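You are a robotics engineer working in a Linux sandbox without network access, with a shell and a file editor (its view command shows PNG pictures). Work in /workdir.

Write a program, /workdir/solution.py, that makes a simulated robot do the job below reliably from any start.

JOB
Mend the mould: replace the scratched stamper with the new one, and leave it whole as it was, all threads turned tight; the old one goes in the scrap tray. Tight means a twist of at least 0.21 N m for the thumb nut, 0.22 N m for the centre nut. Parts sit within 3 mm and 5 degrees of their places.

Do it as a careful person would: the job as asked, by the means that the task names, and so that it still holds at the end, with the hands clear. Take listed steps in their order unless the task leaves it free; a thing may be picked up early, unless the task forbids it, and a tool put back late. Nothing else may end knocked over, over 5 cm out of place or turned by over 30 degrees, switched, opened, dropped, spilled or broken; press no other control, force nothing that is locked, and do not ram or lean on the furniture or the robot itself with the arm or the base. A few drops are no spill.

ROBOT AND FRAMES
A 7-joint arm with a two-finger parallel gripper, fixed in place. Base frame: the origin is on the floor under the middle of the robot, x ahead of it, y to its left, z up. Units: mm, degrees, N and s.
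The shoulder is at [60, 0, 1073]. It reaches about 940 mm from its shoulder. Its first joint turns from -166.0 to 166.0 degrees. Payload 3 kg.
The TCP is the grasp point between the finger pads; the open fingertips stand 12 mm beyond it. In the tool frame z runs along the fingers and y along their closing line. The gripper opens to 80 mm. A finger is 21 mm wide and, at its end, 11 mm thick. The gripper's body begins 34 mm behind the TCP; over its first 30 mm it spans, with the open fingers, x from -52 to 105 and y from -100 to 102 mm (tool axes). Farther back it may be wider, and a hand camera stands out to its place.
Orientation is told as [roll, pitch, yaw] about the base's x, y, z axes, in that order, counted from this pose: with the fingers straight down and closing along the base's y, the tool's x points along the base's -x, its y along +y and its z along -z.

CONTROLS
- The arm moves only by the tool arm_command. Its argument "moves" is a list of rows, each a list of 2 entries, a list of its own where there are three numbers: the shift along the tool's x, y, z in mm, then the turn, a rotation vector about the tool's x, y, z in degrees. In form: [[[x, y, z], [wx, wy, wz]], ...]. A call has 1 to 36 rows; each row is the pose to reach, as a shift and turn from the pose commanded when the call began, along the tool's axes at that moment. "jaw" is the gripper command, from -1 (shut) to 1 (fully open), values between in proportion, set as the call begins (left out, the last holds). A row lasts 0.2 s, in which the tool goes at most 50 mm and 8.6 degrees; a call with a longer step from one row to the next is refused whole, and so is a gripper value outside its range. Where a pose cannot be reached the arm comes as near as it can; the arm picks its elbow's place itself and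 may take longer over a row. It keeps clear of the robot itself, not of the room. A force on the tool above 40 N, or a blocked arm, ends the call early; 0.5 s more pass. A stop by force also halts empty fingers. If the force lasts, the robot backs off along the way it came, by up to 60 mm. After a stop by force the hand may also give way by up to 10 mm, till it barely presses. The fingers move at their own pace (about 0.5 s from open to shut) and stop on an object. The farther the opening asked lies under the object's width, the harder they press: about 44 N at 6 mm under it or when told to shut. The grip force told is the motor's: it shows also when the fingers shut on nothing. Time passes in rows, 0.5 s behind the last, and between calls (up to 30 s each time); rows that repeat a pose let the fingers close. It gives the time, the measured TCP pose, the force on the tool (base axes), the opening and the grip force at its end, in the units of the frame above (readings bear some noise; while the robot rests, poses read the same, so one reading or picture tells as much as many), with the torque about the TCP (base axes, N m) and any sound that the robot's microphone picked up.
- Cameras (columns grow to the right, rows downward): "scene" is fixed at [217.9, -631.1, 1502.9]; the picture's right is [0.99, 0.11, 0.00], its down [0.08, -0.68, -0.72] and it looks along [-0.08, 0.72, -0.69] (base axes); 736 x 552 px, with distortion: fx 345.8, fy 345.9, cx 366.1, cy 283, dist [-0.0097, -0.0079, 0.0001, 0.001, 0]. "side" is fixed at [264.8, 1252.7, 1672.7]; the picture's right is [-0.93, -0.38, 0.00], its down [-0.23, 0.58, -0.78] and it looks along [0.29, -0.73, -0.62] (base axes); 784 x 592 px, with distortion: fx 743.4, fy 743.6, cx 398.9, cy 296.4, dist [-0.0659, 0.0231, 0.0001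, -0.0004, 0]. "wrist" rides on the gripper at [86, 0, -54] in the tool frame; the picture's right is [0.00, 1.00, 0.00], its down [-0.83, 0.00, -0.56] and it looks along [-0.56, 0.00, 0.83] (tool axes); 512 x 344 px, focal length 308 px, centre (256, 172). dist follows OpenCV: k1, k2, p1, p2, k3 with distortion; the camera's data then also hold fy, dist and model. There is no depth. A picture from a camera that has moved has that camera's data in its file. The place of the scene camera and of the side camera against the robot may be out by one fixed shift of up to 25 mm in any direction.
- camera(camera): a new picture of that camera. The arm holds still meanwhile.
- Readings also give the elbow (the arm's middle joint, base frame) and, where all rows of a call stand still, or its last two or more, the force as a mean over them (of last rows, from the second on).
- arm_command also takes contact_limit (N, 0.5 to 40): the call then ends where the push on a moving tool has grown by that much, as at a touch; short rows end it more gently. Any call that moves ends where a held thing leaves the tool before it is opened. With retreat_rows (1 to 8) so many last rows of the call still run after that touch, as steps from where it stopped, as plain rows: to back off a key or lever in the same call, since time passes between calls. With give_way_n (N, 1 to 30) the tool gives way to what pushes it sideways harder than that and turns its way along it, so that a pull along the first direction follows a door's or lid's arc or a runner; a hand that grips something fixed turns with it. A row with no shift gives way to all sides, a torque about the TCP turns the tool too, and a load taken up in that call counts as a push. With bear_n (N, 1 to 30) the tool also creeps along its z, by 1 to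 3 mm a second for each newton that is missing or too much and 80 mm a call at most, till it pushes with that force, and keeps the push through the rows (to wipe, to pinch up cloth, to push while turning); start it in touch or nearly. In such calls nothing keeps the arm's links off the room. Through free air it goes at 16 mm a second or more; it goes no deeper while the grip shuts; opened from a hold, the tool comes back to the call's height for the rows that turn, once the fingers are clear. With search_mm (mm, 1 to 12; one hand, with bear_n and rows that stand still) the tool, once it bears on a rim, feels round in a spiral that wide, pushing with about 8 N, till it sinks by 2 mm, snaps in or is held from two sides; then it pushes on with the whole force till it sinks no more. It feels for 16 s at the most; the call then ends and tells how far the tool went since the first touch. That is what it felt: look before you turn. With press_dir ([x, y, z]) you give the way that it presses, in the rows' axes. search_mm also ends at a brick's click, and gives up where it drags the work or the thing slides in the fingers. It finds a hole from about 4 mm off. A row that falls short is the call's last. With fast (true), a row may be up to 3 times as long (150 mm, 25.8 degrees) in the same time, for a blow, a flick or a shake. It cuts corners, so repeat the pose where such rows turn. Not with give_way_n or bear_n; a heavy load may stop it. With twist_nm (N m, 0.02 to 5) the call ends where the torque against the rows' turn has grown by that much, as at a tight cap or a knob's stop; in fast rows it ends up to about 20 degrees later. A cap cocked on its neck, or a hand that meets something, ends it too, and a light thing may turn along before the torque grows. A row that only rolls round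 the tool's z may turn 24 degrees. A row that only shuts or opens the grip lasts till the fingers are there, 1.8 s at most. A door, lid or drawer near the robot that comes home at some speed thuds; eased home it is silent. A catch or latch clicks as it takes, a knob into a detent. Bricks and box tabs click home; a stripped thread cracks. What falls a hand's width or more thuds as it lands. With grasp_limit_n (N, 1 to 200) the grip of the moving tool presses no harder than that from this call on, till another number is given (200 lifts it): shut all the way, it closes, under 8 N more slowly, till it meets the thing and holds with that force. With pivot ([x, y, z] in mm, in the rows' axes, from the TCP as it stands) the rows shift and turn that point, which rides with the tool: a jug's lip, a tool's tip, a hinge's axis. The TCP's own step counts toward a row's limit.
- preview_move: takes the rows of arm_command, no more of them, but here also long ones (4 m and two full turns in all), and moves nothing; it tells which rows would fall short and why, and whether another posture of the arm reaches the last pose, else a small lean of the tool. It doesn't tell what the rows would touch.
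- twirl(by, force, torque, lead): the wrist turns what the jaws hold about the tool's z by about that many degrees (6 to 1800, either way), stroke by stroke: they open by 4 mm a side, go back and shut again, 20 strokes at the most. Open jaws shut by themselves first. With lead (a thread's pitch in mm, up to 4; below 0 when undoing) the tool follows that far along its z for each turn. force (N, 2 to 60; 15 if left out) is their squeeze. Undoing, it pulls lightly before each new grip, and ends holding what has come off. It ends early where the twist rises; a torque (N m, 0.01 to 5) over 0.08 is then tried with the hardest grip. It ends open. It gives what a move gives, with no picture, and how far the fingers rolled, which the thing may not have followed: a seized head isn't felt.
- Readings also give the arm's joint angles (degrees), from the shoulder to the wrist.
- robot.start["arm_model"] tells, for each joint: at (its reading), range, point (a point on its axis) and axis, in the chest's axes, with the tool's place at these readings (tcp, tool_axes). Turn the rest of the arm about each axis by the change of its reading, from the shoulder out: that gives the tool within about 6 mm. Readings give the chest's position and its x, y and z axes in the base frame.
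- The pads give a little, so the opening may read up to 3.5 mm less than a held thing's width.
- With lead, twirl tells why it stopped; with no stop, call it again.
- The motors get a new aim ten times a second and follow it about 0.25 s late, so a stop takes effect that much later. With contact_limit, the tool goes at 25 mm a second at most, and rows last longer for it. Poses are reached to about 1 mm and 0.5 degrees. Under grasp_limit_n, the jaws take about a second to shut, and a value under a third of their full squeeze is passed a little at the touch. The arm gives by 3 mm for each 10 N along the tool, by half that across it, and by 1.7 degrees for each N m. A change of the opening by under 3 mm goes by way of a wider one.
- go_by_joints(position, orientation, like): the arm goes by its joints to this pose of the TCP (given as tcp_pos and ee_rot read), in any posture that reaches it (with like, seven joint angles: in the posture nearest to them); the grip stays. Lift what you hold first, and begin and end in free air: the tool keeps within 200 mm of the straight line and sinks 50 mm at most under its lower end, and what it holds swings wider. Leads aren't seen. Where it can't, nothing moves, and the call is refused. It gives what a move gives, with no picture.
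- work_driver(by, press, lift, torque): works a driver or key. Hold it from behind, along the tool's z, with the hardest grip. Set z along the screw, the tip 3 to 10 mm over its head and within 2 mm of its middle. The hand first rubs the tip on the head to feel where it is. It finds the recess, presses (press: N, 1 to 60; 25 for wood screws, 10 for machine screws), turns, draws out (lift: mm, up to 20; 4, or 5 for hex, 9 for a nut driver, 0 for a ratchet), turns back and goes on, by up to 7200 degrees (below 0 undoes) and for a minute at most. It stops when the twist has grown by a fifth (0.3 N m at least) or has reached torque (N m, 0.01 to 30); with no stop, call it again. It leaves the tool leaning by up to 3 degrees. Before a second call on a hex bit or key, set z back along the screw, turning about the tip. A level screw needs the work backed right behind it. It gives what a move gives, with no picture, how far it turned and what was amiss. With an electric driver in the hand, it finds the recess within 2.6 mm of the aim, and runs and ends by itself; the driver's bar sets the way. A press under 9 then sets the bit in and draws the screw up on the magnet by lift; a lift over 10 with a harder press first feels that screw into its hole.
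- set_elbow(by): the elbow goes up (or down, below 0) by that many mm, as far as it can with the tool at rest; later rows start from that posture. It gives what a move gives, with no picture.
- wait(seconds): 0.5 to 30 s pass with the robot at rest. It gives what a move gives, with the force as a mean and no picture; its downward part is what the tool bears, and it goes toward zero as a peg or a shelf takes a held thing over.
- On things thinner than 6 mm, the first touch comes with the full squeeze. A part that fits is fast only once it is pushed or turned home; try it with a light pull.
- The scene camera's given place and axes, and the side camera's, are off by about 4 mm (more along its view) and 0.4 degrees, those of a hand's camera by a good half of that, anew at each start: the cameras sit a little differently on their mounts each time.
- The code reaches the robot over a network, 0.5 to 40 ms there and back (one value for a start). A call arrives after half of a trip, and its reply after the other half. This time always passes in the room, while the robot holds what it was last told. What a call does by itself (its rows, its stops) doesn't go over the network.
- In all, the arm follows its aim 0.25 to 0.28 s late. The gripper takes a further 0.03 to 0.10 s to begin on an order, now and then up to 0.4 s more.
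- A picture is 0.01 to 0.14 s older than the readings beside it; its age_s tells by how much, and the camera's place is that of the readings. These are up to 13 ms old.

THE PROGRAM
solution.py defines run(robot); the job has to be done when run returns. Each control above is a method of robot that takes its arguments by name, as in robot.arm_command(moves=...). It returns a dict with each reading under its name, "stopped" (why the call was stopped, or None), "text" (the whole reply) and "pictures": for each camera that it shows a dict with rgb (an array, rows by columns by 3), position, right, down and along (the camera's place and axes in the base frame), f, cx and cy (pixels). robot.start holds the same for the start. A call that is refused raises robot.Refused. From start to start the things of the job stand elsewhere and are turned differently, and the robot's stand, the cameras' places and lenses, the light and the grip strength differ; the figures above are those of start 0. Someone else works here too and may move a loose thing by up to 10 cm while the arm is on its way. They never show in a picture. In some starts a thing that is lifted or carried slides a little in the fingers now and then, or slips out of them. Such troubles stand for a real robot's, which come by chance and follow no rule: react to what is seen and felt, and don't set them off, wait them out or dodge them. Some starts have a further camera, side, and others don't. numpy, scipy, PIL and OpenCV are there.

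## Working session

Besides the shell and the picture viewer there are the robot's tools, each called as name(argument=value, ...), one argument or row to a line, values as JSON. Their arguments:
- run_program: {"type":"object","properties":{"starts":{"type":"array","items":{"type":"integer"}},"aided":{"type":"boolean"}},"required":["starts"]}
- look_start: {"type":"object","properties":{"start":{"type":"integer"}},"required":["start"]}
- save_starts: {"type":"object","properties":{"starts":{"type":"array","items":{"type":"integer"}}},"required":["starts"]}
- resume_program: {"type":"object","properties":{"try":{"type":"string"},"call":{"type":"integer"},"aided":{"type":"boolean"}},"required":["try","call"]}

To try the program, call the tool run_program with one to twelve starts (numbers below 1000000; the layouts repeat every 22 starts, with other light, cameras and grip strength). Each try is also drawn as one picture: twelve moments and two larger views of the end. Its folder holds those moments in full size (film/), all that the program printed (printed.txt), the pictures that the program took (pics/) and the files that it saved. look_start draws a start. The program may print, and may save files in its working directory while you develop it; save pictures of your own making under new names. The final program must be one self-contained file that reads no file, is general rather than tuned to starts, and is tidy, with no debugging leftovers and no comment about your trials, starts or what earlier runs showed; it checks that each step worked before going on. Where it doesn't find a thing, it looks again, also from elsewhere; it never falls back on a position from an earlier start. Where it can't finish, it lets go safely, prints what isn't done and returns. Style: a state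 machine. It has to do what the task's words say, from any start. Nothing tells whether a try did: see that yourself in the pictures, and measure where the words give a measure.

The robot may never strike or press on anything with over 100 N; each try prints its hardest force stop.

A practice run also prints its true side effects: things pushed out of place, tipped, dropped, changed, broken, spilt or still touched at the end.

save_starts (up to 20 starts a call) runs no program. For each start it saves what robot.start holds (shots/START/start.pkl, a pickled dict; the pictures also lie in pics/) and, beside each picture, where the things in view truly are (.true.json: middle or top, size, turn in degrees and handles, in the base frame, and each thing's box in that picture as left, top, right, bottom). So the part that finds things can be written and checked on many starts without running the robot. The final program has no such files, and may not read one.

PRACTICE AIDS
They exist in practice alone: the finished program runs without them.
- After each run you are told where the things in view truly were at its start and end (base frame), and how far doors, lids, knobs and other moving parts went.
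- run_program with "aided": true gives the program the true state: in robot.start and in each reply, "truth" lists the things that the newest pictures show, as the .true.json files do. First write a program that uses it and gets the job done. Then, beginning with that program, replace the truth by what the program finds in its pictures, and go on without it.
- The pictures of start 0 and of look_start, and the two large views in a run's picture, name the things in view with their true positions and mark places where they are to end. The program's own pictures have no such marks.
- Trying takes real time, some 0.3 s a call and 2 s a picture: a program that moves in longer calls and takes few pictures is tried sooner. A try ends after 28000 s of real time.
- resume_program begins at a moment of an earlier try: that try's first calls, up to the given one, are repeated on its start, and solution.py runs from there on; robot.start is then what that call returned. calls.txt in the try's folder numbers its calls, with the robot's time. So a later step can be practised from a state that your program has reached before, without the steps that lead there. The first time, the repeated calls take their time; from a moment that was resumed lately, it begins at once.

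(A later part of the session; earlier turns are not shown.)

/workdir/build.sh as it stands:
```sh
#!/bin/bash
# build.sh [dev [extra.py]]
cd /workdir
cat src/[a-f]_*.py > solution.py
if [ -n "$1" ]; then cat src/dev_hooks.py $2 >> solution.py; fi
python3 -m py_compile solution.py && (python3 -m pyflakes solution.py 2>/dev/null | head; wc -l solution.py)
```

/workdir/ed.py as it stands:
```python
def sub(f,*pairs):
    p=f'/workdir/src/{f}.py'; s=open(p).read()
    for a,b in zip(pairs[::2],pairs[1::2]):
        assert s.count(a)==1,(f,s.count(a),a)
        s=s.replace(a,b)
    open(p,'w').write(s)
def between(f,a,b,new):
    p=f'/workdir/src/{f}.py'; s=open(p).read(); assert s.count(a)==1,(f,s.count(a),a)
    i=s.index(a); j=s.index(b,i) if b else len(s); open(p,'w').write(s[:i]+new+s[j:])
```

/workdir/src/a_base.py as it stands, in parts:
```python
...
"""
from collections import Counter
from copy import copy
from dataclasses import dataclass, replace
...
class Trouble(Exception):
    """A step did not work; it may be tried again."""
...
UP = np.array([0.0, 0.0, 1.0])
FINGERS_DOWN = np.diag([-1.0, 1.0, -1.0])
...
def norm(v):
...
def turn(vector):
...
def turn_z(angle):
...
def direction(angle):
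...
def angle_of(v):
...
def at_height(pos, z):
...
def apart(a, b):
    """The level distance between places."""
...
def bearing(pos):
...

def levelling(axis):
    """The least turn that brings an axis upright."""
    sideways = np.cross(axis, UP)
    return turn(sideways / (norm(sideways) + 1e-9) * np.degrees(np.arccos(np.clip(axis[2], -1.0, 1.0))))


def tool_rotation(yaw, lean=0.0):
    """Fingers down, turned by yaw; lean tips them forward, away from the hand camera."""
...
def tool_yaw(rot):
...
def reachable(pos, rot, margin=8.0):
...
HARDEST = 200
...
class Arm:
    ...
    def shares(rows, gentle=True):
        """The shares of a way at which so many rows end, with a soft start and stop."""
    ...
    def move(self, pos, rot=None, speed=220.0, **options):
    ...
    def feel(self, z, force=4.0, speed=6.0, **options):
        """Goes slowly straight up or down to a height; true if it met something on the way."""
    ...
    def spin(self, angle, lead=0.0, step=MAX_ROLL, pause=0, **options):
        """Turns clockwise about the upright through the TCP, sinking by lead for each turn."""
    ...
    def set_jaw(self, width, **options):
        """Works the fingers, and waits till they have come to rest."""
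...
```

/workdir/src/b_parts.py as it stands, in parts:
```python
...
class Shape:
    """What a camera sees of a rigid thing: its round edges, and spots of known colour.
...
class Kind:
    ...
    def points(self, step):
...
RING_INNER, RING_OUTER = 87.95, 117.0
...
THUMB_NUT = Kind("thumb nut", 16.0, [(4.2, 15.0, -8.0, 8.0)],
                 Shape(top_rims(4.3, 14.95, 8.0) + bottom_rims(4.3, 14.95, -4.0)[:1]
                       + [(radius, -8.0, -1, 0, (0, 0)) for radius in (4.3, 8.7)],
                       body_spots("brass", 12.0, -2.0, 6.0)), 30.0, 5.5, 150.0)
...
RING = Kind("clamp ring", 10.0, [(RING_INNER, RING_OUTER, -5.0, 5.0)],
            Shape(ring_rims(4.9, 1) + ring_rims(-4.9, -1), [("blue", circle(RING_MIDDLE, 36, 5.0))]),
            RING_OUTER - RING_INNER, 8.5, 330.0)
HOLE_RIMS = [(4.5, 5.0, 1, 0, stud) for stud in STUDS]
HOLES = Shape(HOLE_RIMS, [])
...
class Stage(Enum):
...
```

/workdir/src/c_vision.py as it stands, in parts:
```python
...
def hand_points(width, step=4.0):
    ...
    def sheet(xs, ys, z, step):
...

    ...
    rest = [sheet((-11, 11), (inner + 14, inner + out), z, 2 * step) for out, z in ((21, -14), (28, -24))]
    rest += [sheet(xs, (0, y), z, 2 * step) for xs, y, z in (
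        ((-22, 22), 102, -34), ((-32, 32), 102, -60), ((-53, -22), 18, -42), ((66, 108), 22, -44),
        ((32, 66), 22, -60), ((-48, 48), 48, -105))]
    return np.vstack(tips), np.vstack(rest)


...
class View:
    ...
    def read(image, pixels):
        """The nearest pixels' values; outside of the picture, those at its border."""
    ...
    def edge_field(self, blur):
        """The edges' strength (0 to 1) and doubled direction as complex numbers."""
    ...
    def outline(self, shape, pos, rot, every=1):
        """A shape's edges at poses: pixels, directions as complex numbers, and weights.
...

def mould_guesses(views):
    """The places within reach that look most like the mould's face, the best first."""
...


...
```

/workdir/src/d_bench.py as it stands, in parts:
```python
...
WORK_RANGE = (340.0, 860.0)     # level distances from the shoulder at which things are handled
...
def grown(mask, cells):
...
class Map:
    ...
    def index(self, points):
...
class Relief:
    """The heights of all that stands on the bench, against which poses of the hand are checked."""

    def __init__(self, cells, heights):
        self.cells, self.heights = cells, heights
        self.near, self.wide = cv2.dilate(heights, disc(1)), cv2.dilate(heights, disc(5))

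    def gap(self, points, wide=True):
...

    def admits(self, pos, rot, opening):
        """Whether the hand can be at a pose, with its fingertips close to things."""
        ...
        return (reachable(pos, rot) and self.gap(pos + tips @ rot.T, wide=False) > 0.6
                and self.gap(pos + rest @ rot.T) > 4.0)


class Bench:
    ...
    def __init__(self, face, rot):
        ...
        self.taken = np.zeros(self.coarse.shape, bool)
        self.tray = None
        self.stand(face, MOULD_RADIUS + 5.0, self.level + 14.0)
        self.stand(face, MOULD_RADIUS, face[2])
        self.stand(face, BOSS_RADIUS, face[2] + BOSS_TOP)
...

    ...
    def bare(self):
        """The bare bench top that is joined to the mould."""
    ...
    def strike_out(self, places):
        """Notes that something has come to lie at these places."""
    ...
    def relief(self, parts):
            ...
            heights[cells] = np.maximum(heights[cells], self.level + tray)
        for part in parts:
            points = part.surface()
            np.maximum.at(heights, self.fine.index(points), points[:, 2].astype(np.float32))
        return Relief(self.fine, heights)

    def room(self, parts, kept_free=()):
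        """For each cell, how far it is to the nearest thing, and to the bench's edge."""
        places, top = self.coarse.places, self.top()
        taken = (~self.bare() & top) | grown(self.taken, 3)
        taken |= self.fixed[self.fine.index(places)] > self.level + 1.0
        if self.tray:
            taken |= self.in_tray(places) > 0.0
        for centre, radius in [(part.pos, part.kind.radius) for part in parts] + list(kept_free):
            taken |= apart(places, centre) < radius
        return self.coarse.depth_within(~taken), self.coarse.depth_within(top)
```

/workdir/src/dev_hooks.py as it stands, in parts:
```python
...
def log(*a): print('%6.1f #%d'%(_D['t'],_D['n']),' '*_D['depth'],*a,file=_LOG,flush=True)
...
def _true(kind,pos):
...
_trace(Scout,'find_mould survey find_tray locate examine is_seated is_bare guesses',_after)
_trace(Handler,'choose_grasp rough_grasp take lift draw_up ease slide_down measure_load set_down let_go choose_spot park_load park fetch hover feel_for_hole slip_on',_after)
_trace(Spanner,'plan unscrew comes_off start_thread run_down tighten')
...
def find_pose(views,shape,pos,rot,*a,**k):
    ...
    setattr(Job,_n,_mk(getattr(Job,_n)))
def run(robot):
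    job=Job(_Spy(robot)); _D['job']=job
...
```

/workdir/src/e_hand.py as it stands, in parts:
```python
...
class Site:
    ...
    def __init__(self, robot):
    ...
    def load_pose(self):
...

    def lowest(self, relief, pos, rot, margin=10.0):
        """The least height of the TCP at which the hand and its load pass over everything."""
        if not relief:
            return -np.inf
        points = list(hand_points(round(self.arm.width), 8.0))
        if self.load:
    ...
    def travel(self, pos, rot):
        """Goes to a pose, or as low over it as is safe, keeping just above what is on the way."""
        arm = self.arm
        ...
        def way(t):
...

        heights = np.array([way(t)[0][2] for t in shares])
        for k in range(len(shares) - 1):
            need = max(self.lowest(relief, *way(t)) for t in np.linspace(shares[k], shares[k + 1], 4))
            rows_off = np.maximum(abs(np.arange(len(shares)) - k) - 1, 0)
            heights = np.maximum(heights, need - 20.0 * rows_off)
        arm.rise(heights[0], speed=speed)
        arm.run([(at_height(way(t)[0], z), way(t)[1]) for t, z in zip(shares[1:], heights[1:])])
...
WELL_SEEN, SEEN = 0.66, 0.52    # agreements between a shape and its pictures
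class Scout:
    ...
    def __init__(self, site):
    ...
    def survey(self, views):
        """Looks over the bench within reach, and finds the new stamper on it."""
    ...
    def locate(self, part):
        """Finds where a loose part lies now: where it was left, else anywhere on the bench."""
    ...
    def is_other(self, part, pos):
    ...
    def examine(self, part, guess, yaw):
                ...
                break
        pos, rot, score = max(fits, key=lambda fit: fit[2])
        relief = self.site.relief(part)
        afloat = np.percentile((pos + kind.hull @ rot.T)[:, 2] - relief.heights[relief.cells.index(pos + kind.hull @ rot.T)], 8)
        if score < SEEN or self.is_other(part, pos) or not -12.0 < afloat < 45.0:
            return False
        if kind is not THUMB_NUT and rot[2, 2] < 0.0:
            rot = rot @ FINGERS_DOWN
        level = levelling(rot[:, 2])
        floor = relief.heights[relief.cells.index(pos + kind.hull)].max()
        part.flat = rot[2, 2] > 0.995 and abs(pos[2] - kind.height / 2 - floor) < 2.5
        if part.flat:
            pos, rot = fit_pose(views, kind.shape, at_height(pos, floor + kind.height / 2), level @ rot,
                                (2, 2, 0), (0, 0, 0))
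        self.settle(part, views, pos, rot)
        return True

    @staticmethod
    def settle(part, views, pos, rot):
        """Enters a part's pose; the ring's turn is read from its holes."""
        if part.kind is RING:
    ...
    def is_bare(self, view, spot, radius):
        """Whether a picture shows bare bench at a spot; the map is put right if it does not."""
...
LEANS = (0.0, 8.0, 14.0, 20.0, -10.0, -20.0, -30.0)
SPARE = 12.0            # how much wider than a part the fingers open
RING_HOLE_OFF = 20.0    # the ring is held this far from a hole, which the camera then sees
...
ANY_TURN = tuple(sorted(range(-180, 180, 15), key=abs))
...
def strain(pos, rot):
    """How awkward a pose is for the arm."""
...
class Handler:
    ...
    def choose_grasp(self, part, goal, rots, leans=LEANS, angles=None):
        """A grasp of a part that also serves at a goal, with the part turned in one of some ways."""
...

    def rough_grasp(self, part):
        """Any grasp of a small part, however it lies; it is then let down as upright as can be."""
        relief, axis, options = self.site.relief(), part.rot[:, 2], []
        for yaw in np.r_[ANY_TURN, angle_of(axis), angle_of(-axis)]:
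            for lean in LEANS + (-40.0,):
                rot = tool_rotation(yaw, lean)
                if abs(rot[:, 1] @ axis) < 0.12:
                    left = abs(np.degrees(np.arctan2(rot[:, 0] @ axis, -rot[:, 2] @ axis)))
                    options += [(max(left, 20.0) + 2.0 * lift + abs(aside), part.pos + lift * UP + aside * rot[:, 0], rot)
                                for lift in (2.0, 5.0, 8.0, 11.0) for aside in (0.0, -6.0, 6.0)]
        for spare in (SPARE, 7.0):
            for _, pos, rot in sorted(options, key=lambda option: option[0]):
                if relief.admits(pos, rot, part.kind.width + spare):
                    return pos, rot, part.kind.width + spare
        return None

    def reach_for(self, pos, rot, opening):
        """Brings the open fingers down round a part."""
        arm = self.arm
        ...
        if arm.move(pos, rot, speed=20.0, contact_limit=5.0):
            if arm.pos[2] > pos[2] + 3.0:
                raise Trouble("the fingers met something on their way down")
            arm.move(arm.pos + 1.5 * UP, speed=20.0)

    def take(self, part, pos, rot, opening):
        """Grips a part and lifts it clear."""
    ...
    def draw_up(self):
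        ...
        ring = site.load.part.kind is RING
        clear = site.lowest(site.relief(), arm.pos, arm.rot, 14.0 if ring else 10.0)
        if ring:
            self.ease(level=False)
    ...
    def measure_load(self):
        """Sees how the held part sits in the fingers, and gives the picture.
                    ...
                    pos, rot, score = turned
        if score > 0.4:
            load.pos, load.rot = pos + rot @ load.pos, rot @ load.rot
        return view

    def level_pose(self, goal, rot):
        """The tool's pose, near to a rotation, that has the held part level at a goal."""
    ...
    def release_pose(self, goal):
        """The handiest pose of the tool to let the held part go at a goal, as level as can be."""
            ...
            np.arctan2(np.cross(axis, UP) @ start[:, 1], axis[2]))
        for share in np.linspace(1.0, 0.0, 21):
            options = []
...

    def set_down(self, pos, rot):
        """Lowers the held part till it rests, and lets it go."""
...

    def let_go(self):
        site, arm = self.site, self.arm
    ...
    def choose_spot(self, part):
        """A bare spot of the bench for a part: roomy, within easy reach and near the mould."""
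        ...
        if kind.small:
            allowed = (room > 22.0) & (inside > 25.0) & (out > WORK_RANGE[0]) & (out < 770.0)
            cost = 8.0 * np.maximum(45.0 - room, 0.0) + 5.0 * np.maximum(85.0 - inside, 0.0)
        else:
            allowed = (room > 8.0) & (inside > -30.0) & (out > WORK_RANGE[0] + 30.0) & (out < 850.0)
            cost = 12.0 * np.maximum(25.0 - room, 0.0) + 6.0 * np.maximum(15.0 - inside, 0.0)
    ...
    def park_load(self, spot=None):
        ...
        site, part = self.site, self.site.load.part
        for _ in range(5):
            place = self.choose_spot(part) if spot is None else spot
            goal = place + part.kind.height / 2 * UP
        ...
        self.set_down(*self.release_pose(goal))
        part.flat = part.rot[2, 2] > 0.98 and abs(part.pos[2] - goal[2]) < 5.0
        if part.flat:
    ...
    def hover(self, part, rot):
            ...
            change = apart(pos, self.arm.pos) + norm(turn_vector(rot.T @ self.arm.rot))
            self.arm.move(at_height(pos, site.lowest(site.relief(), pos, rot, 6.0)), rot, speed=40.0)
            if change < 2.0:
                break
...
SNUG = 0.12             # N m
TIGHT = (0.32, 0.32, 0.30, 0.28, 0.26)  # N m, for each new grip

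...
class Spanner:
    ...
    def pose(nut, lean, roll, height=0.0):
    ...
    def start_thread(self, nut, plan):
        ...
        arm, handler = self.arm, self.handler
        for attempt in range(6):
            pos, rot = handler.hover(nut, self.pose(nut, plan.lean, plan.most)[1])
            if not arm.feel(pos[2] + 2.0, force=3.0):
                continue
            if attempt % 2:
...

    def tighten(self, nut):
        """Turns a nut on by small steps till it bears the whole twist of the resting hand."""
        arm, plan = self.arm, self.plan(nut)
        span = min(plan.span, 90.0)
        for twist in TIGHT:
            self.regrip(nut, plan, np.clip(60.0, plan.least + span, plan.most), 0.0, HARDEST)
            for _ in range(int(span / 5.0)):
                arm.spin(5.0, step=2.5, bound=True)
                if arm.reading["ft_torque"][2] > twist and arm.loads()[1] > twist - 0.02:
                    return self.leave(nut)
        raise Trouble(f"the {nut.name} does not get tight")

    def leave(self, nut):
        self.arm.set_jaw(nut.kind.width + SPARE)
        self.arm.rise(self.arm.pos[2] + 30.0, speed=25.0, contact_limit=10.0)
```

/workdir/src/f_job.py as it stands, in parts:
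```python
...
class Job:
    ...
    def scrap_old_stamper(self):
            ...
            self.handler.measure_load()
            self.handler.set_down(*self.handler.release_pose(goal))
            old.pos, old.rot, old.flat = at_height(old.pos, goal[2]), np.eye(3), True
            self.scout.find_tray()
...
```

```bash
cd /workdir && python3 - <<'E'
from ed import *
# hand model
sub('c_vision','''    rest += [sheet(xs, (0, y), z, 2 * step) for xs, y, z in (
        ((-22, 22), 102, -34), ((-32, 32), 102, -60), ((-53, -22), 18, -42), ((66, 108), 22, -44),
        ((32, 66), 22, -60), ((-48, 48), 48, -105))]
''','''    rest += [sheet((x, x), (0, np.interp(x, (-54, -36, 36, 108), (45, 102, 102, 22))),
                   np.interp(x, (-54, -24, 24, 108), (-40, -34, -34, -44)), 2 * step)
             for x in np.linspace(-54, 108, 19)]
    rest += [sheet((-48, 48), (0, 48), -105, 2 * step)]
''',
'''def mould_guesses(views):''','''def right_way(views, pos, rot):
    """A thumb nut's pose, turned end for end if the pictures show its collar at the other end."""
    def evidence(pose):
        total = 0.0
        for view in views:
            pixels, along, _ = view.outline(COLLAR, *pose)
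            edges = (view.read(view.edge_field(1.0), pixels) * np.conj(along) ** 2).real
            facing = pose[1][:, 2] @ (pose[0] - view.pos) / norm(pose[0] - view.pos)
            total += edges.mean() + np.percentile(edges, 30) - np.interp(facing, (-0.4, 0.1, 0.5), (0.15, 0.35, 0.85))
        return total

    return max((pos, rot), (pos + 4.0 * rot[:, 2], rot @ FINGERS_DOWN), key=evidence)


def mould_guesses(views):''')
sub('b_parts','HOLE_RIMS = [','COLLAR = Shape([(8.7, -7.6, -1, 1, (0, 0))], [])    # the thumb nut\'s foot\nHOLE_RIMS = [')
sub('a_base','from collections import Counter\n','from collections import Counter, deque\n')
# bench
sub('d_bench','''    def __init__(self, cells, heights):
        self.cells, self.heights = cells, heights
''','''    def __init__(self, cells, heights, blocked):
        self.cells, self.heights, self.blocked = cells, heights, blocked
''','''                and self.gap(pos + rest @ rot.T) > 4.0)
''','''                and self.gap(pos + rest @ rot.T) > 4.0
                and not any(norm(pos - p) < 10.0 and np.trace(r.T @ rot) > 2.6 for p, r in self.blocked))
''','''        self.tray = None
''','''        self.tray = None
        self.blocked = deque(maxlen=3)      # the latest poses that the hand did not get to
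''','return Relief(self.fine, heights)','return Relief(self.fine, heights, self.blocked)',
'''        taken = (~self.bare() & top) | grown(self.taken, 3)
        taken |= self.fixed[self.fine.index(places)] > self.level + 1.0
''','''        taken = (~self.bare() | (self.fixed[self.fine.index(places)] > self.level + 1.0)) & top
        taken |= grown(self.taken, 3)
''','''        for centre, radius in [(part.pos, part.kind.radius) for part in parts] + list(kept_free):
            taken |= apart(places, centre) < radius
''','''        for part in parts:
            off = apart(places, part.pos)
            taken |= (off < part.kind.radius) & ((off > RING_INNER) | (part.kind is not RING))
        for centre, radius in kept_free:
            taken |= apart(places, centre) < radius
''')
# travel
sub('e_hand','''    def lowest(self, relief, pos, rot, margin=10.0):
        """The least height of the TCP at which the hand and its load pass over everything."""
        if not relief:
            return -np.inf
''','''    def lowest(self, relief, pos, rot, margin=None):
        """The least height of the TCP at which the hand and its load pass over everything.

        A wide load gets more room, since it may tip in the fingers.
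        """
        if not relief:
            return -np.inf
        margin = margin or 10.0 + (0.17 * self.load.part.kind.radius if self.load else 0.0)
''','''        heights = np.array([way(t)[0][2] for t in shares])
        for k in range(len(shares) - 1):
            need = max(self.lowest(relief, *way(t)) for t in np.linspace(shares[k], shares[k + 1], 4))
            rows_off = np.maximum(abs(np.arange(len(shares)) - k) - 1, 0)
            heights = np.maximum(heights, need - 20.0 * rows_off)
''','''        heights, rows = np.array([way(t)[0][2] for t in shares]), np.arange(len(shares))
        if self.load:
            heights = np.minimum(heights, np.maximum(heights[0] - 15.0 * rows, heights[-1] - 15.0 * rows[::-1]))
        for k in rows[:-1]:
            need = max(self.lowest(relief, *way(t)) for t in np.linspace(shares[k], shares[k + 1], 4))
            heights = np.maximum(heights, need - 15.0 * np.maximum(abs(rows - k) - 1, 0))
''','''"""Goes to a pose, or as low over it as is safe, keeping just above what is on the way."""''','''"""Goes to a pose, or as low over it as is safe, keeping above what is on the way."""''')
between('e_hand','''        pos, rot, score = max(fits, key=lambda fit: fit[2])''','''    @staticmethod
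    def settle(''','''        pos, rot, score = max(fits, key=lambda fit: fit[2])
        relief = self.site.relief(part)
        if score < SEEN or self.is_other(part, pos) or not -12.0 < relief.afloat(pos + kind.hull @ rot.T) < 45.0:
            return False
        if kind is THUMB_NUT:
            pos, rot = right_way(views, pos, rot)
        elif rot[2, 2] < 0.0:
            rot = rot @ FINGERS_DOWN
        axis = rot[:, 2]
        rest = aligning(axis, axis[2] * UP if abs(axis[2]) > 0.7 else at_height(axis, 0.0)) @ rot
        drop = relief.afloat(pos + kind.hull @ rest.T)
        resting = find_pose(views, kind.shape, pos - drop * UP, rest, (4, 4, 0), (0, 0, 0))
        part.flat = False
        if abs(drop) < 6.0 and resting[2] > score - 0.12:
            pos, rot, part.flat = *resting[:2], rest[2, 2] > 0.9
        self.settle(part, views, pos, rot)
        return True

''')
sub('d_bench','''    def admits(''','''    def afloat(self, points):
        """How high a thing's points are over what lies under them, leaving out a stray few."""
        return np.percentile(points[:, 2] - self.heights[self.cells.index(points)], 3)

    def admits(''')
sub('a_base','''def levelling(axis):
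    """The least turn that brings an axis upright."""
    sideways = np.cross(axis, UP)
    return turn(sideways / (norm(sideways) + 1e-9) * np.degrees(np.arccos(np.clip(axis[2], -1.0, 1.0))))
''','''def aligning(axis, goal=UP):
    """The least turn that brings an axis into a direction."""
    sideways = np.cross(axis, goal)
    return turn(sideways / (norm(sideways) + 1e-9) * np.degrees(np.arctan2(norm(sideways), axis @ goal)))
''')
s=open('src/e_hand.py').read().replace('levelling(','aligning('); open('src/e_hand.py','w').write(s)
between('e_hand','    def rough_grasp(','    def reach_for(','''    def rough_grasp(self, part):
        """The grasp of a small part, however it lies, in which it can best be turned upright."""
        relief, axis, options = self.site.relief(), part.rot[:, 2], []
        for yaw in np.r_[ANY_TURN, angle_of(axis), angle_of(-axis)]:
            for lean in LEANS + (26.0, -42.0):
                rot = tool_rotation(yaw, lean)
                if abs(rot[:, 1] @ axis) < 0.12:
                    upright_at = np.degrees(np.arctan2(-rot[:, 0] @ axis, -rot[:, 2] @ axis))
                    cost = abs(upright_at - np.clip(upright_at, *LEAN_RANGE)) + 0.2 * abs(upright_at)
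                    options += [(cost + lift + 0.5 * abs(aside), part.pos + lift * UP + aside * rot[:, 0], rot)
                                for lift in np.arange(2.0, 13.0, 1.5) for aside in (0.0, -6.0, 6.0)]
        for spare in (SPARE, 7.0):
            for _, pos, rot in sorted(options, key=lambda option: option[0] + strain(*option[1:])):
                if relief.admits(pos, rot, part.kind.width + spare):
                    return pos, rot, part.kind.width + spare
        return None

''')
sub('e_hand','SPARE = 12.0  ','LEAN_RANGE = (-50.0, 27.0)      # at which the hand stays off the bench\nSPARE = 12.0  ',
'''            if arm.pos[2] > pos[2] + 3.0:
                raise Trouble("the fingers met''','''            if arm.pos[2] > pos[2] + 3.0:
                self.site.bench.blocked.append((pos, rot))
                raise Trouble("the fingers met''',
'''        if score > 0.4:
            load.pos, load.rot = pos + rot @ load.pos, rot @ load.rot
''','''        if score > 0.4:
            load.pos, load.rot = pos + rot @ load.pos, rot @ load.rot
            if load.part.kind is THUMB_NUT and abs(load.rot[2, 2]) > 0.97:
                load.pos, load.rot = right_way(close, load.pos, load.rot)
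''',
'for share in np.linspace(1.0, 0.0, 21):','for share in np.linspace(1.0, 0.0, int(norm(righting) / 2.0) + 2):',
'''        clear = site.lowest(site.relief(), arm.pos, arm.rot, 14.0 if ring else 10.0)
''','''        clear = site.lowest(site.relief(), arm.pos, arm.rot)
''',
'''            allowed = (room > 22.0) & (inside > 25.0) & (out > WORK_RANGE[0]) & (out < 770.0)''','''            allowed = (room > 14.0) & (inside > 20.0) & (out > WORK_RANGE[0]) & (out < 785.0)''',
'(out < 850.0)','(out < 880.0)',
'''            self.arm.move(at_height(pos, site.lowest(site.relief(), pos, rot, 6.0)), rot, speed=40.0)
''','''            self.arm.move(at_height(pos, site.lowest(site.relief(), pos, rot, 6.0)), rot, 25.0, contact_limit=5.0)
''',
'''        for attempt in range(6):
            pos, rot = handler.hover(''','''        for attempt in range(6):
            if self.site.load_pose()[1][2, 2] < 0.9:
                break
            pos, rot = handler.hover(''')
between('e_hand','    def set_down(','    def let_go(','''    def lower(self, pos, rot):
        """Lowers the held part till it rests; true if that is about where it should."""
        arm = self.arm
        if not arm.move(pos + 6.0 * UP, rot, speed=25.0, contact_limit=5.0):
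            arm.feel(pos[2] - 5.0, force=2.5)
        if arm.pos[2] > pos[2] + 7.0:
            self.site.bench.blocked.append((pos, rot))
        return arm.pos[2] <= pos[2] + 7.0

''')
between('e_hand','''        for _ in range(5):
            place = self.choose_spot(part) if spot''','''        part.flat = part.rot[2, 2] > 0.98''','''        for _ in range(6):
            place = self.choose_spot(part) if spot is None else spot
            goal = place + part.kind.height / 2 * UP
            pos, rot = self.release_pose(goal)
            site.travel(pos + 35.0 * UP, rot)
            view = self.measure_load()
            if not part.kind.small or self.scout.is_bare(view, place, part.kind.radius + 8.0):
                if self.lower(*self.release_pose(goal)):
                    break
                site.bench.strike_out(place)
        else:
            raise Trouble(f"the {part.name} could not be put down")
        self.let_go()
''')
sub('f_job','''            self.handler.set_down(*self.handler.release_pose(goal))
''','''            self.handler.lower(*self.handler.release_pose(goal))
            self.handler.let_go()
''')
sub('e_hand','TIGHT = (0.32, 0.32, 0.30, 0.28, 0.26)','TIGHT = (0.35, 0.33, 0.31, 0.29, 0.27)')
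between('e_hand','    def tighten(self, nut):','    def leave(','''    def tighten(self, nut):
        """Turns a nut on by small steps till it has twice borne the whole twist."""
        arm, plan = self.arm, self.plan(nut)
        span = min(plan.span, 90.0)
        for twist in TIGHT:
            self.regrip(nut, plan, np.clip(60.0, plan.least + span, plan.most), 0.0, HARDEST)
            borne = 0
            for _ in range(int(span / 4.0)):
                arm.spin(4.0, step=2.0, bound=True)
                borne += arm.reading["ft_torque"][2] > twist
                if borne > 1:
                    return self.leave(nut)
        raise Trouble(f"the {nut.name} does not get tight")

''')
sub('dev_hooks','measure_load set_down','measure_load lower')
# quieter prints in dev: repeated lines are dropped
sub('dev_hooks','def run(robot):','''import builtins
_said=Counter()
def print(*a,**k):
    if 'file' not in k:
        _said[a]+=1
        if _said[a]>2 or str(a[0]).startswith('  The'): return
    builtins.print(*a,**k)
def run(robot):''')
E
cat > dev3.py <<'E'

def DEV(job):
    """deliberate drops of small parts, then recovery"""
    job.survey(); site,h,arm=job.site,job.handler,job.arm
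    rng=np.random.default_rng(int(site.bench.face[0]))
    def guarded(f):
        for _ in range(6):
            try: return f()
            except (Trouble,site.robot.Refused) as e: print('T',e); job.free_hand()
    nut=job.thumb_nuts[2]; guarded(lambda: job.take_off(nut))
    w=job.washers[2]; guarded(lambda: job.take_off(w))
    for k,part in enumerate([nut,nut,nut,w,nut,w,nut]):
        log('DROP',k,part.name)
        def drop():
            job.scout.locate(part); g=h.choose_grasp(part,part.pos,turn_z(np.array(ANY_TURN)),[-30.,-20.,0.]); h.take(part,*g)
            if k<4:
                spot=h.choose_spot(part); R=tool_rotation(tool_yaw(arm.rot),(55.,70.,60.,55.)[k])
                for yaw in range(0,360,30):
                    R=tool_rotation(bearing(spot)+yaw,-(55.,70.,60.,55.)[k]) if 0 else tool_rotation(bearing(spot)+yaw,(50.,62.,70.,55.)[k])
                    p=at_height(spot,site.lowest(site.relief(),spot,R,4.))
                    if reachable(p,R): break
                site.travel(p,R)
            else:
                p=site.bench.face+(118+rng.uniform(-25,8))*direction(rng.uniform(-110,-50)); site.travel(at_height(p,790),tool_rotation(bearing(p)))
            part.pos,part.rot=site.load_pose(); arm.set_jaw(60); site.load=None; part.lost=True; part.stage=Stage.LOOSE; part.flat=False
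        guarded(drop); guarded(lambda: job.take_off(part)); guarded(lambda: job.scout.locate(part)); log('DROPPED END',part.stage,_true(part.kind,part.pos))
E
./build.sh dev dev3.py
```

```text
2029 solution.py
```

run_program(
  starts=[4,21,9,12],
  aided=true,
)

```text
start 4: the program ran to its end; ended at 574 s after 344 calls; force stops 0; side effects: none; picture: runs/021_start4/film.png
truly, at the start (base frame, mm): stamper middle [432.0, 129.0, 746.0], turned -24.0 degrees; clamp ring middle [518.0, 400.0, 786.0], turned -90.0 degrees; thick washer middle [622.0, 400.0, 795.0], turned -90.0 degrees; thick washer middle [466.0, 490.0, 795.0], turned -90.0 degrees; thick washer middle [466.0, 310.0, 795.0], turned -90.0 degrees; thumb nut middle [622.0, 400.0, 807.0], turned -90.0 degrees; thumb nut middle [466.0, 490.0, 807.0], turned -90.0 degrees; thumb nut middle [466.0, 310.0, 807.0], turned -90.0 degrees; centre nut middle [518.0, 400.0, 801.0], turned -90.0 degrees; scratched stamper middle [518.0, 400.0, 786.0], turned -90.0 degrees; scrap tray top [720.0, 135.0, 744.0], turned -90.0 degrees
truly, at the end (base frame, mm): stamper middle [500.0, 65.0, 746.0], turned -21.0 degrees; clamp ring middle [518.0, 400.0, 786.0], turned -90.0 degrees; thick washer middle [622.0, 400.0, 795.0], turned -90.0 degrees; thick washer middle [466.0, 490.0, 795.0], turned -90.0 degrees; thick washer middle [566.0, -48.0, 744.0], turned -120.0 degrees; thumb nut middle [622.0, 400.0, 807.0], turned -90.0 degrees; thumb nut middle [466.0, 490.0, 807.0], turned -90.0 degrees; thumb nut middle [769.0, -22.0, 748.0], turned -125.0 degrees; centre nut middle [518.0, 400.0, 801.0], turned -90.0 degrees; scratched stamper middle [518.0, 400.0, 786.0],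 turned -90.0 degrees; scrap tray top [720.0, 135.0, 744.0], turned -90.0 degrees; scrap tray middle [720.0, 135.0, 751.0], turned -90.0 degrees
T the part has slipped out of the fingers
T the thumb nut 3 cannot be put down there
T the thumb nut 3 cannot be put down there
solution.py:1961: RuntimeWarning: invalid value encountered in arccos
  if name in('locate','examine'): p=a[0]; return f'{p.pos} tilt {np.degrees(np.arccos(min(1,p.rot[2,2]))):.1f} yaw {angle_of(p.rot[:,0]):.1f} flat {p.flat} {_true(p.kind,p.pos)}'
T the thumb nut 3 does not lie flat
T the part has slipped out of the fingers
Traceback (most recent call last):
  File "solution.py", line 2001, in run
    try: DEV(job) if 'DEV' in globals() else job.run()
         ~~~^^^^^
  File "solution.py", line 2029, in DEV
    guarded(drop); guarded(lambda: job.take_off(part)); guarded(lambda: job.scout.locate(part)); log('DROPPED END',part.stage,_true(part.kind,part.pos))
    ~~~~~~~^^^^^^
  File "solution.py", line 2011, in guarded
    try: return f()
                ~^^
  File "solution.py", line 2018, in drop
    job.scout.locate(part); g=h.choose_grasp(part,part.pos,turn_z(np.array(ANY_TURN)),[-30.,-20.,0.]); h.take(part,*g)
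                                                                                                       ~~~~~~^^^^^^^^^
TypeError: Value after * must be an iterable, not NoneType

start 21: the program ran to its end; ended at 213 s after 121 calls; force stops 0; side effects: none; picture: runs/021_start21/film.png
truly, at the start (base frame, mm): stamper middle [616.0, 39.0, 746.0], turned 167.0 degrees; clamp ring middle [668.0, 350.0, 786.0], turned -90.0 degrees; thick washer middle [772.0, 350.0, 795.0], turned -90.0 degrees; thick washer middle [616.0, 440.0, 795.0], turned -90.0 degrees; thick washer middle [616.0, 260.0, 795.0], turned -90.0 degrees; thumb nut middle [772.0, 350.0, 807.0], turned -90.0 degrees; thumb nut middle [616.0, 440.0, 807.0], turned -90.0 degrees; thumb nut middle [616.0, 260.0, 807.0], turned -90.0 degrees; centre nut middle [668.0, 350.0, 801.0], turned -90.0 degrees; scratched stamper middle [668.0, 350.0, 786.0], turned -90.0 degrees; scrap tray top [870.0, 85.0, 744.0], turned -90.0 degrees
truly, at the end (base frame, mm): stamper middle [616.0, 39.0, 746.0], turned 167.0 degrees; clamp ring middle [668.0, 350.0, 786.0], turned -90.0 degrees; thick washer middle [772.0, 350.0, 795.0], turned -90.0 degrees; thick washer middle [616.0, 440.0, 795.0], turned -90.0 degrees; thick washer middle [552.0, 173.0, 744.0], turned -90.0 degrees; thumb nut middle [772.0, 350.0, 807.0], turned -90.0 degrees; thumb nut middle [616.0, 440.0, 807.0], turned -90.0 degrees; thumb nut middle [732.0, 199.0, 748.0], turned 99.0 degrees; centre nut middle [668.0, 350.0, 801.0], turned -90.0 degrees; scratched stamper middle [668.0, 350.0, 786.0], turned -90.0 degrees; scrap tray top [870.0, 85.0, 744.0], turned -90.0 degrees; scrap tray middle [870.0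, 85.0, 751.0], turned -90.0 degrees; leaflet middle [1017.0, 448.0, 873.0], turned -73.0 degrees
T the part has slipped out of the fingers
Traceback (most recent call last):
  File "solution.py", line 2001, in run
    try: DEV(job) if 'DEV' in globals() else job.run()
         ~~~^^^^^
  File "solution.py", line 2029, in DEV
    guarded(drop); guarded(lambda: job.take_off(part)); guarded(lambda: job.scout.locate(part)); log('DROPPED END',part.stage,_true(part.kind,part.pos))
    ~~~~~~~^^^^^^
  File "solution.py", line 2011, in guarded
    try: return f()
                ~^^
  File "solution.py", line 2018, in drop
    job.scout.locate(part); g=h.choose_grasp(part,part.pos,turn_z(np.array(ANY_TURN)),[-30.,-20.,0.]); h.take(part,*g)
                                                                                                       ~~~~~~^^^^^^^^^
TypeError: Value after * must be an iterable, not NoneType

start 9: the program ran to its end; ended at 649 s after 487 calls; force stops 0; side effects: none; picture: runs/021_start9/film.png
truly, at the start (base frame, mm): stamper middle [380.0, 264.0, 746.0], turned 171.0 degrees; clamp ring middle [468.0, 550.0, 786.0], turned -90.0 degrees; thick washer middle [572.0, 550.0, 795.0], turned -90.0 degrees; thick washer middle [416.0, 640.0, 795.0], turned -90.0 degrees; thick washer middle [416.0, 460.0, 795.0], turned -90.0 degrees; thumb nut middle [572.0, 550.0, 807.0], turned -90.0 degrees; thumb nut middle [416.0, 640.0, 807.0], turned -90.0 degrees; thumb nut middle [416.0, 460.0, 807.0], turned -90.0 degrees; centre nut middle [468.0, 550.0, 801.0], turned -90.0 degrees; scratched stamper middle [468.0, 550.0, 786.0], turned -90.0 degrees; scrap tray top [670.0, 285.0, 744.0], turned -90.0 degrees; scrap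 tray middle [670.0, 285.0, 751.0], turned -90.0 degrees
truly, at the end (base frame, mm): stamper middle [380.0, 264.0, 746.0], turned 171.0 degrees; clamp ring middle [468.0, 550.0, 786.0], turned -90.0 degrees; thick washer middle [572.0, 550.0, 795.0], turned -90.0 degrees; thick washer middle [416.0, 640.0, 795.0], turned -90.0 degrees; thick washer middle [500.0, 171.0, 744.0], turned -90.0 degrees; thumb nut middle [572.0, 550.0, 807.0], turned -90.0 degrees; thumb nut middle [416.0, 640.0, 807.0], turned -90.0 degrees; thumb nut middle [394.0, 134.0, 755.0], turned -10.0 degrees; centre nut middle [468.0, 550.0, 801.0], turned -90.0 degrees; scratched stamper middle [468.0, 550.0, 786.0], turned -90.0 degrees; scrap tray top [670.0, 285.0, 744.0], turned -90.0 degrees; scrap tray middle [670.0, 285.0, 751.0], turned -90.0 degrees
own
T a pose was out of reach
T a pose was out of reach
T a pose was out of reach
T a pose was out of reach
T a pose was out of reach
T a pose was out of reach
T a pose was out of reach
T a pose was out of reach
T a pose was out of reach
T a pose was out of reach
T a pose was out of reach
T a pose was out of reach
T a pose was out of reach
T a pose was out of reach
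T a pose was out of reach
T a pose was out of reach
T a pose was out of reach
T a pose was out of reach
T a pose was out of reach
T a pose was out of reach
T a pose was out of reach
T a pose was out of reach
T a pose was out of reach
T a pose was out of reach
T a pose was out of reach
T a pose was out of reach
T a pose was out of reach
T a pose was out of reach
T a pose was out of reach
T a pose was out of reach
T a pose was out of reach
T a pose was out of reach
T a pose was out of reach
T a pose was out of reach
T a pose was out of reach
T a pose was out of reach
T a pose was out of reach
T a pose was out of reach
T a pose was out of reach
T a pose was out of reach
T a pose was out of reach
T a pose was out of reach
T a pose was out of reach
T a pose was out of reach
T a pose was out of reach
T a pose was out of reach
T a pose was out of reach
T a pose was out of reach
T a pose was out of reach
T a pose was out of reach
T a pose was out of reach
T a pose was out of reach
T a pose was out of reach
T a pose was out of reach
T a pose was out of reach
T a pose was out of reach
T a pose was out of reach
T a pose was out of reach
T a pose was out of reach
T a pose was out of reach
T a pose was out of reach
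T a pose was out of reach
T a pose was out of reach
T a pose was out of reach
T a pose was out of reach
T a pose was out of reach
T a pose was out of reach
T a pose was out of reach
T a pose was out of reach
T a pose was out of reach
T a pose was out of reach
T a pose was out of reach
T a pose was out of reach
T a pose was out of reach
T a pose was out of reach
T a pose was out of reach
T a pose was out of reach
T a pose was out of reach
T a pose was out of reach
T a pose was out of reach
T a pose was out of reach
T a pose was out of reach
T a pose was out of reach
T a pose was out of reach
T a pose was out of reach
T a pose was out of reach
T a pose was out of reach
T a pose was out of reach
T a pose was out of reach
T a pose was out of reach
T a pose was out of reach
T a pose was out of reach
T a pose was out of reach
T a pose was out of reach
T a pose was out of reach
T a pose was out of reach

start 12: the program ran to its end; ended at 487 s after 275 calls; force stops 0; side effects: die nut2 is still touched; picture: runs/021_start12/film.png
truly, at the start (base frame, mm): stamper middle [570.0, 32.0, 746.0], turned -88.0 degrees; clamp ring middle [618.0, 350.0, 786.0], turned -90.0 degrees; thick washer middle [722.0, 350.0, 795.0], turned -90.0 degrees; thick washer middle [566.0, 440.0, 795.0], turned -90.0 degrees; thick washer middle [566.0, 260.0, 795.0], turned -90.0 degrees; thumb nut middle [722.0, 350.0, 807.0], turned -90.0 degrees; thumb nut middle [566.0, 440.0, 807.0], turned -90.0 degrees; thumb nut middle [566.0, 260.0, 807.0], turned -90.0 degrees; centre nut middle [618.0, 350.0, 801.0], turned -90.0 degrees; scratched stamper middle [618.0, 350.0, 786.0], turned -90.0 degrees; scrap tray top [820.0, 85.0, 744.0], turned -90.0 degrees
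truly, at the end (base frame, mm): stamper middle [570.0, 32.0, 746.0], turned -88.0 degrees; clamp ring middle [618.0, 350.0, 786.0], turned -90.0 degrees; thick washer middle [722.0, 350.0, 795.0], turned -90.0 degrees; thick washer middle [566.0, 440.0, 795.0], turned -90.0 degrees; thick washer middle [505.0, 169.0, 744.0], turned -90.0 degrees; thumb nut middle [722.0, 350.0, 807.0], turned -90.0 degrees; thumb nut middle [566.0, 440.0, 807.0], turned -90.0 degrees; thumb nut middle [473.0, 525.0, 798.0], turned -116.0 degrees; centre nut middle [618.0, 350.0, 801.0], turned -90.0 degrees; scratched stamper middle [618.0, 350.0, 786.0], turned -90.0 degrees; scrap tray top [820.0, 85.0, 744.0], turned -90.0 degrees; leaflet middle [924.0, 481.0, 873.0], turned -85.0 degrees
T the fingers hold 0 mm in place of 30 mm
T the thumb nut 3 could not be put down
T the thumb nut 3 cannot be put down there
,part.pos))
                                   ~~~~~~~~~~~~^^^^^^
  File "solution.py", line 1760, in take_off
    self.handler.park(part)
    ~~~~~~~~~~~~~~~~~^^^^^^
  File "solution.py", line 1950, in g
    try: r=f(self,*a,**k)
           ~^^^^^^^^^^^^^
  File "solution.py", line 1473, in park
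    self.park_load(None if part.kind.small else spot)
    ~~~~~~~~~~~~~~^^^^^^^^^^^^^^^^^^^^^^^^^^^^^^^^^^^
  File "solution.py", line 1950, in g
    try: r=f(self,*a,**k)
           ~^^^^^^^^^^^^^
  File "solution.py", line 1444, in park_load
    place = self.choose_spot(part) if spot is None else spot
            ~~~~~~~~~~~~~~~~^^^^^^
  File "solution.py", line 1950, in g
    try: r=f(self,*a,**k)
           ~^^^^^^^^^^^^^
  File "solution.py", line 1429, in choose_spot
    raise GiveUp(f"the bench has no room for the {part.name}")
<run_path>.GiveUp: the bench has no room for the thumb nut 3
```

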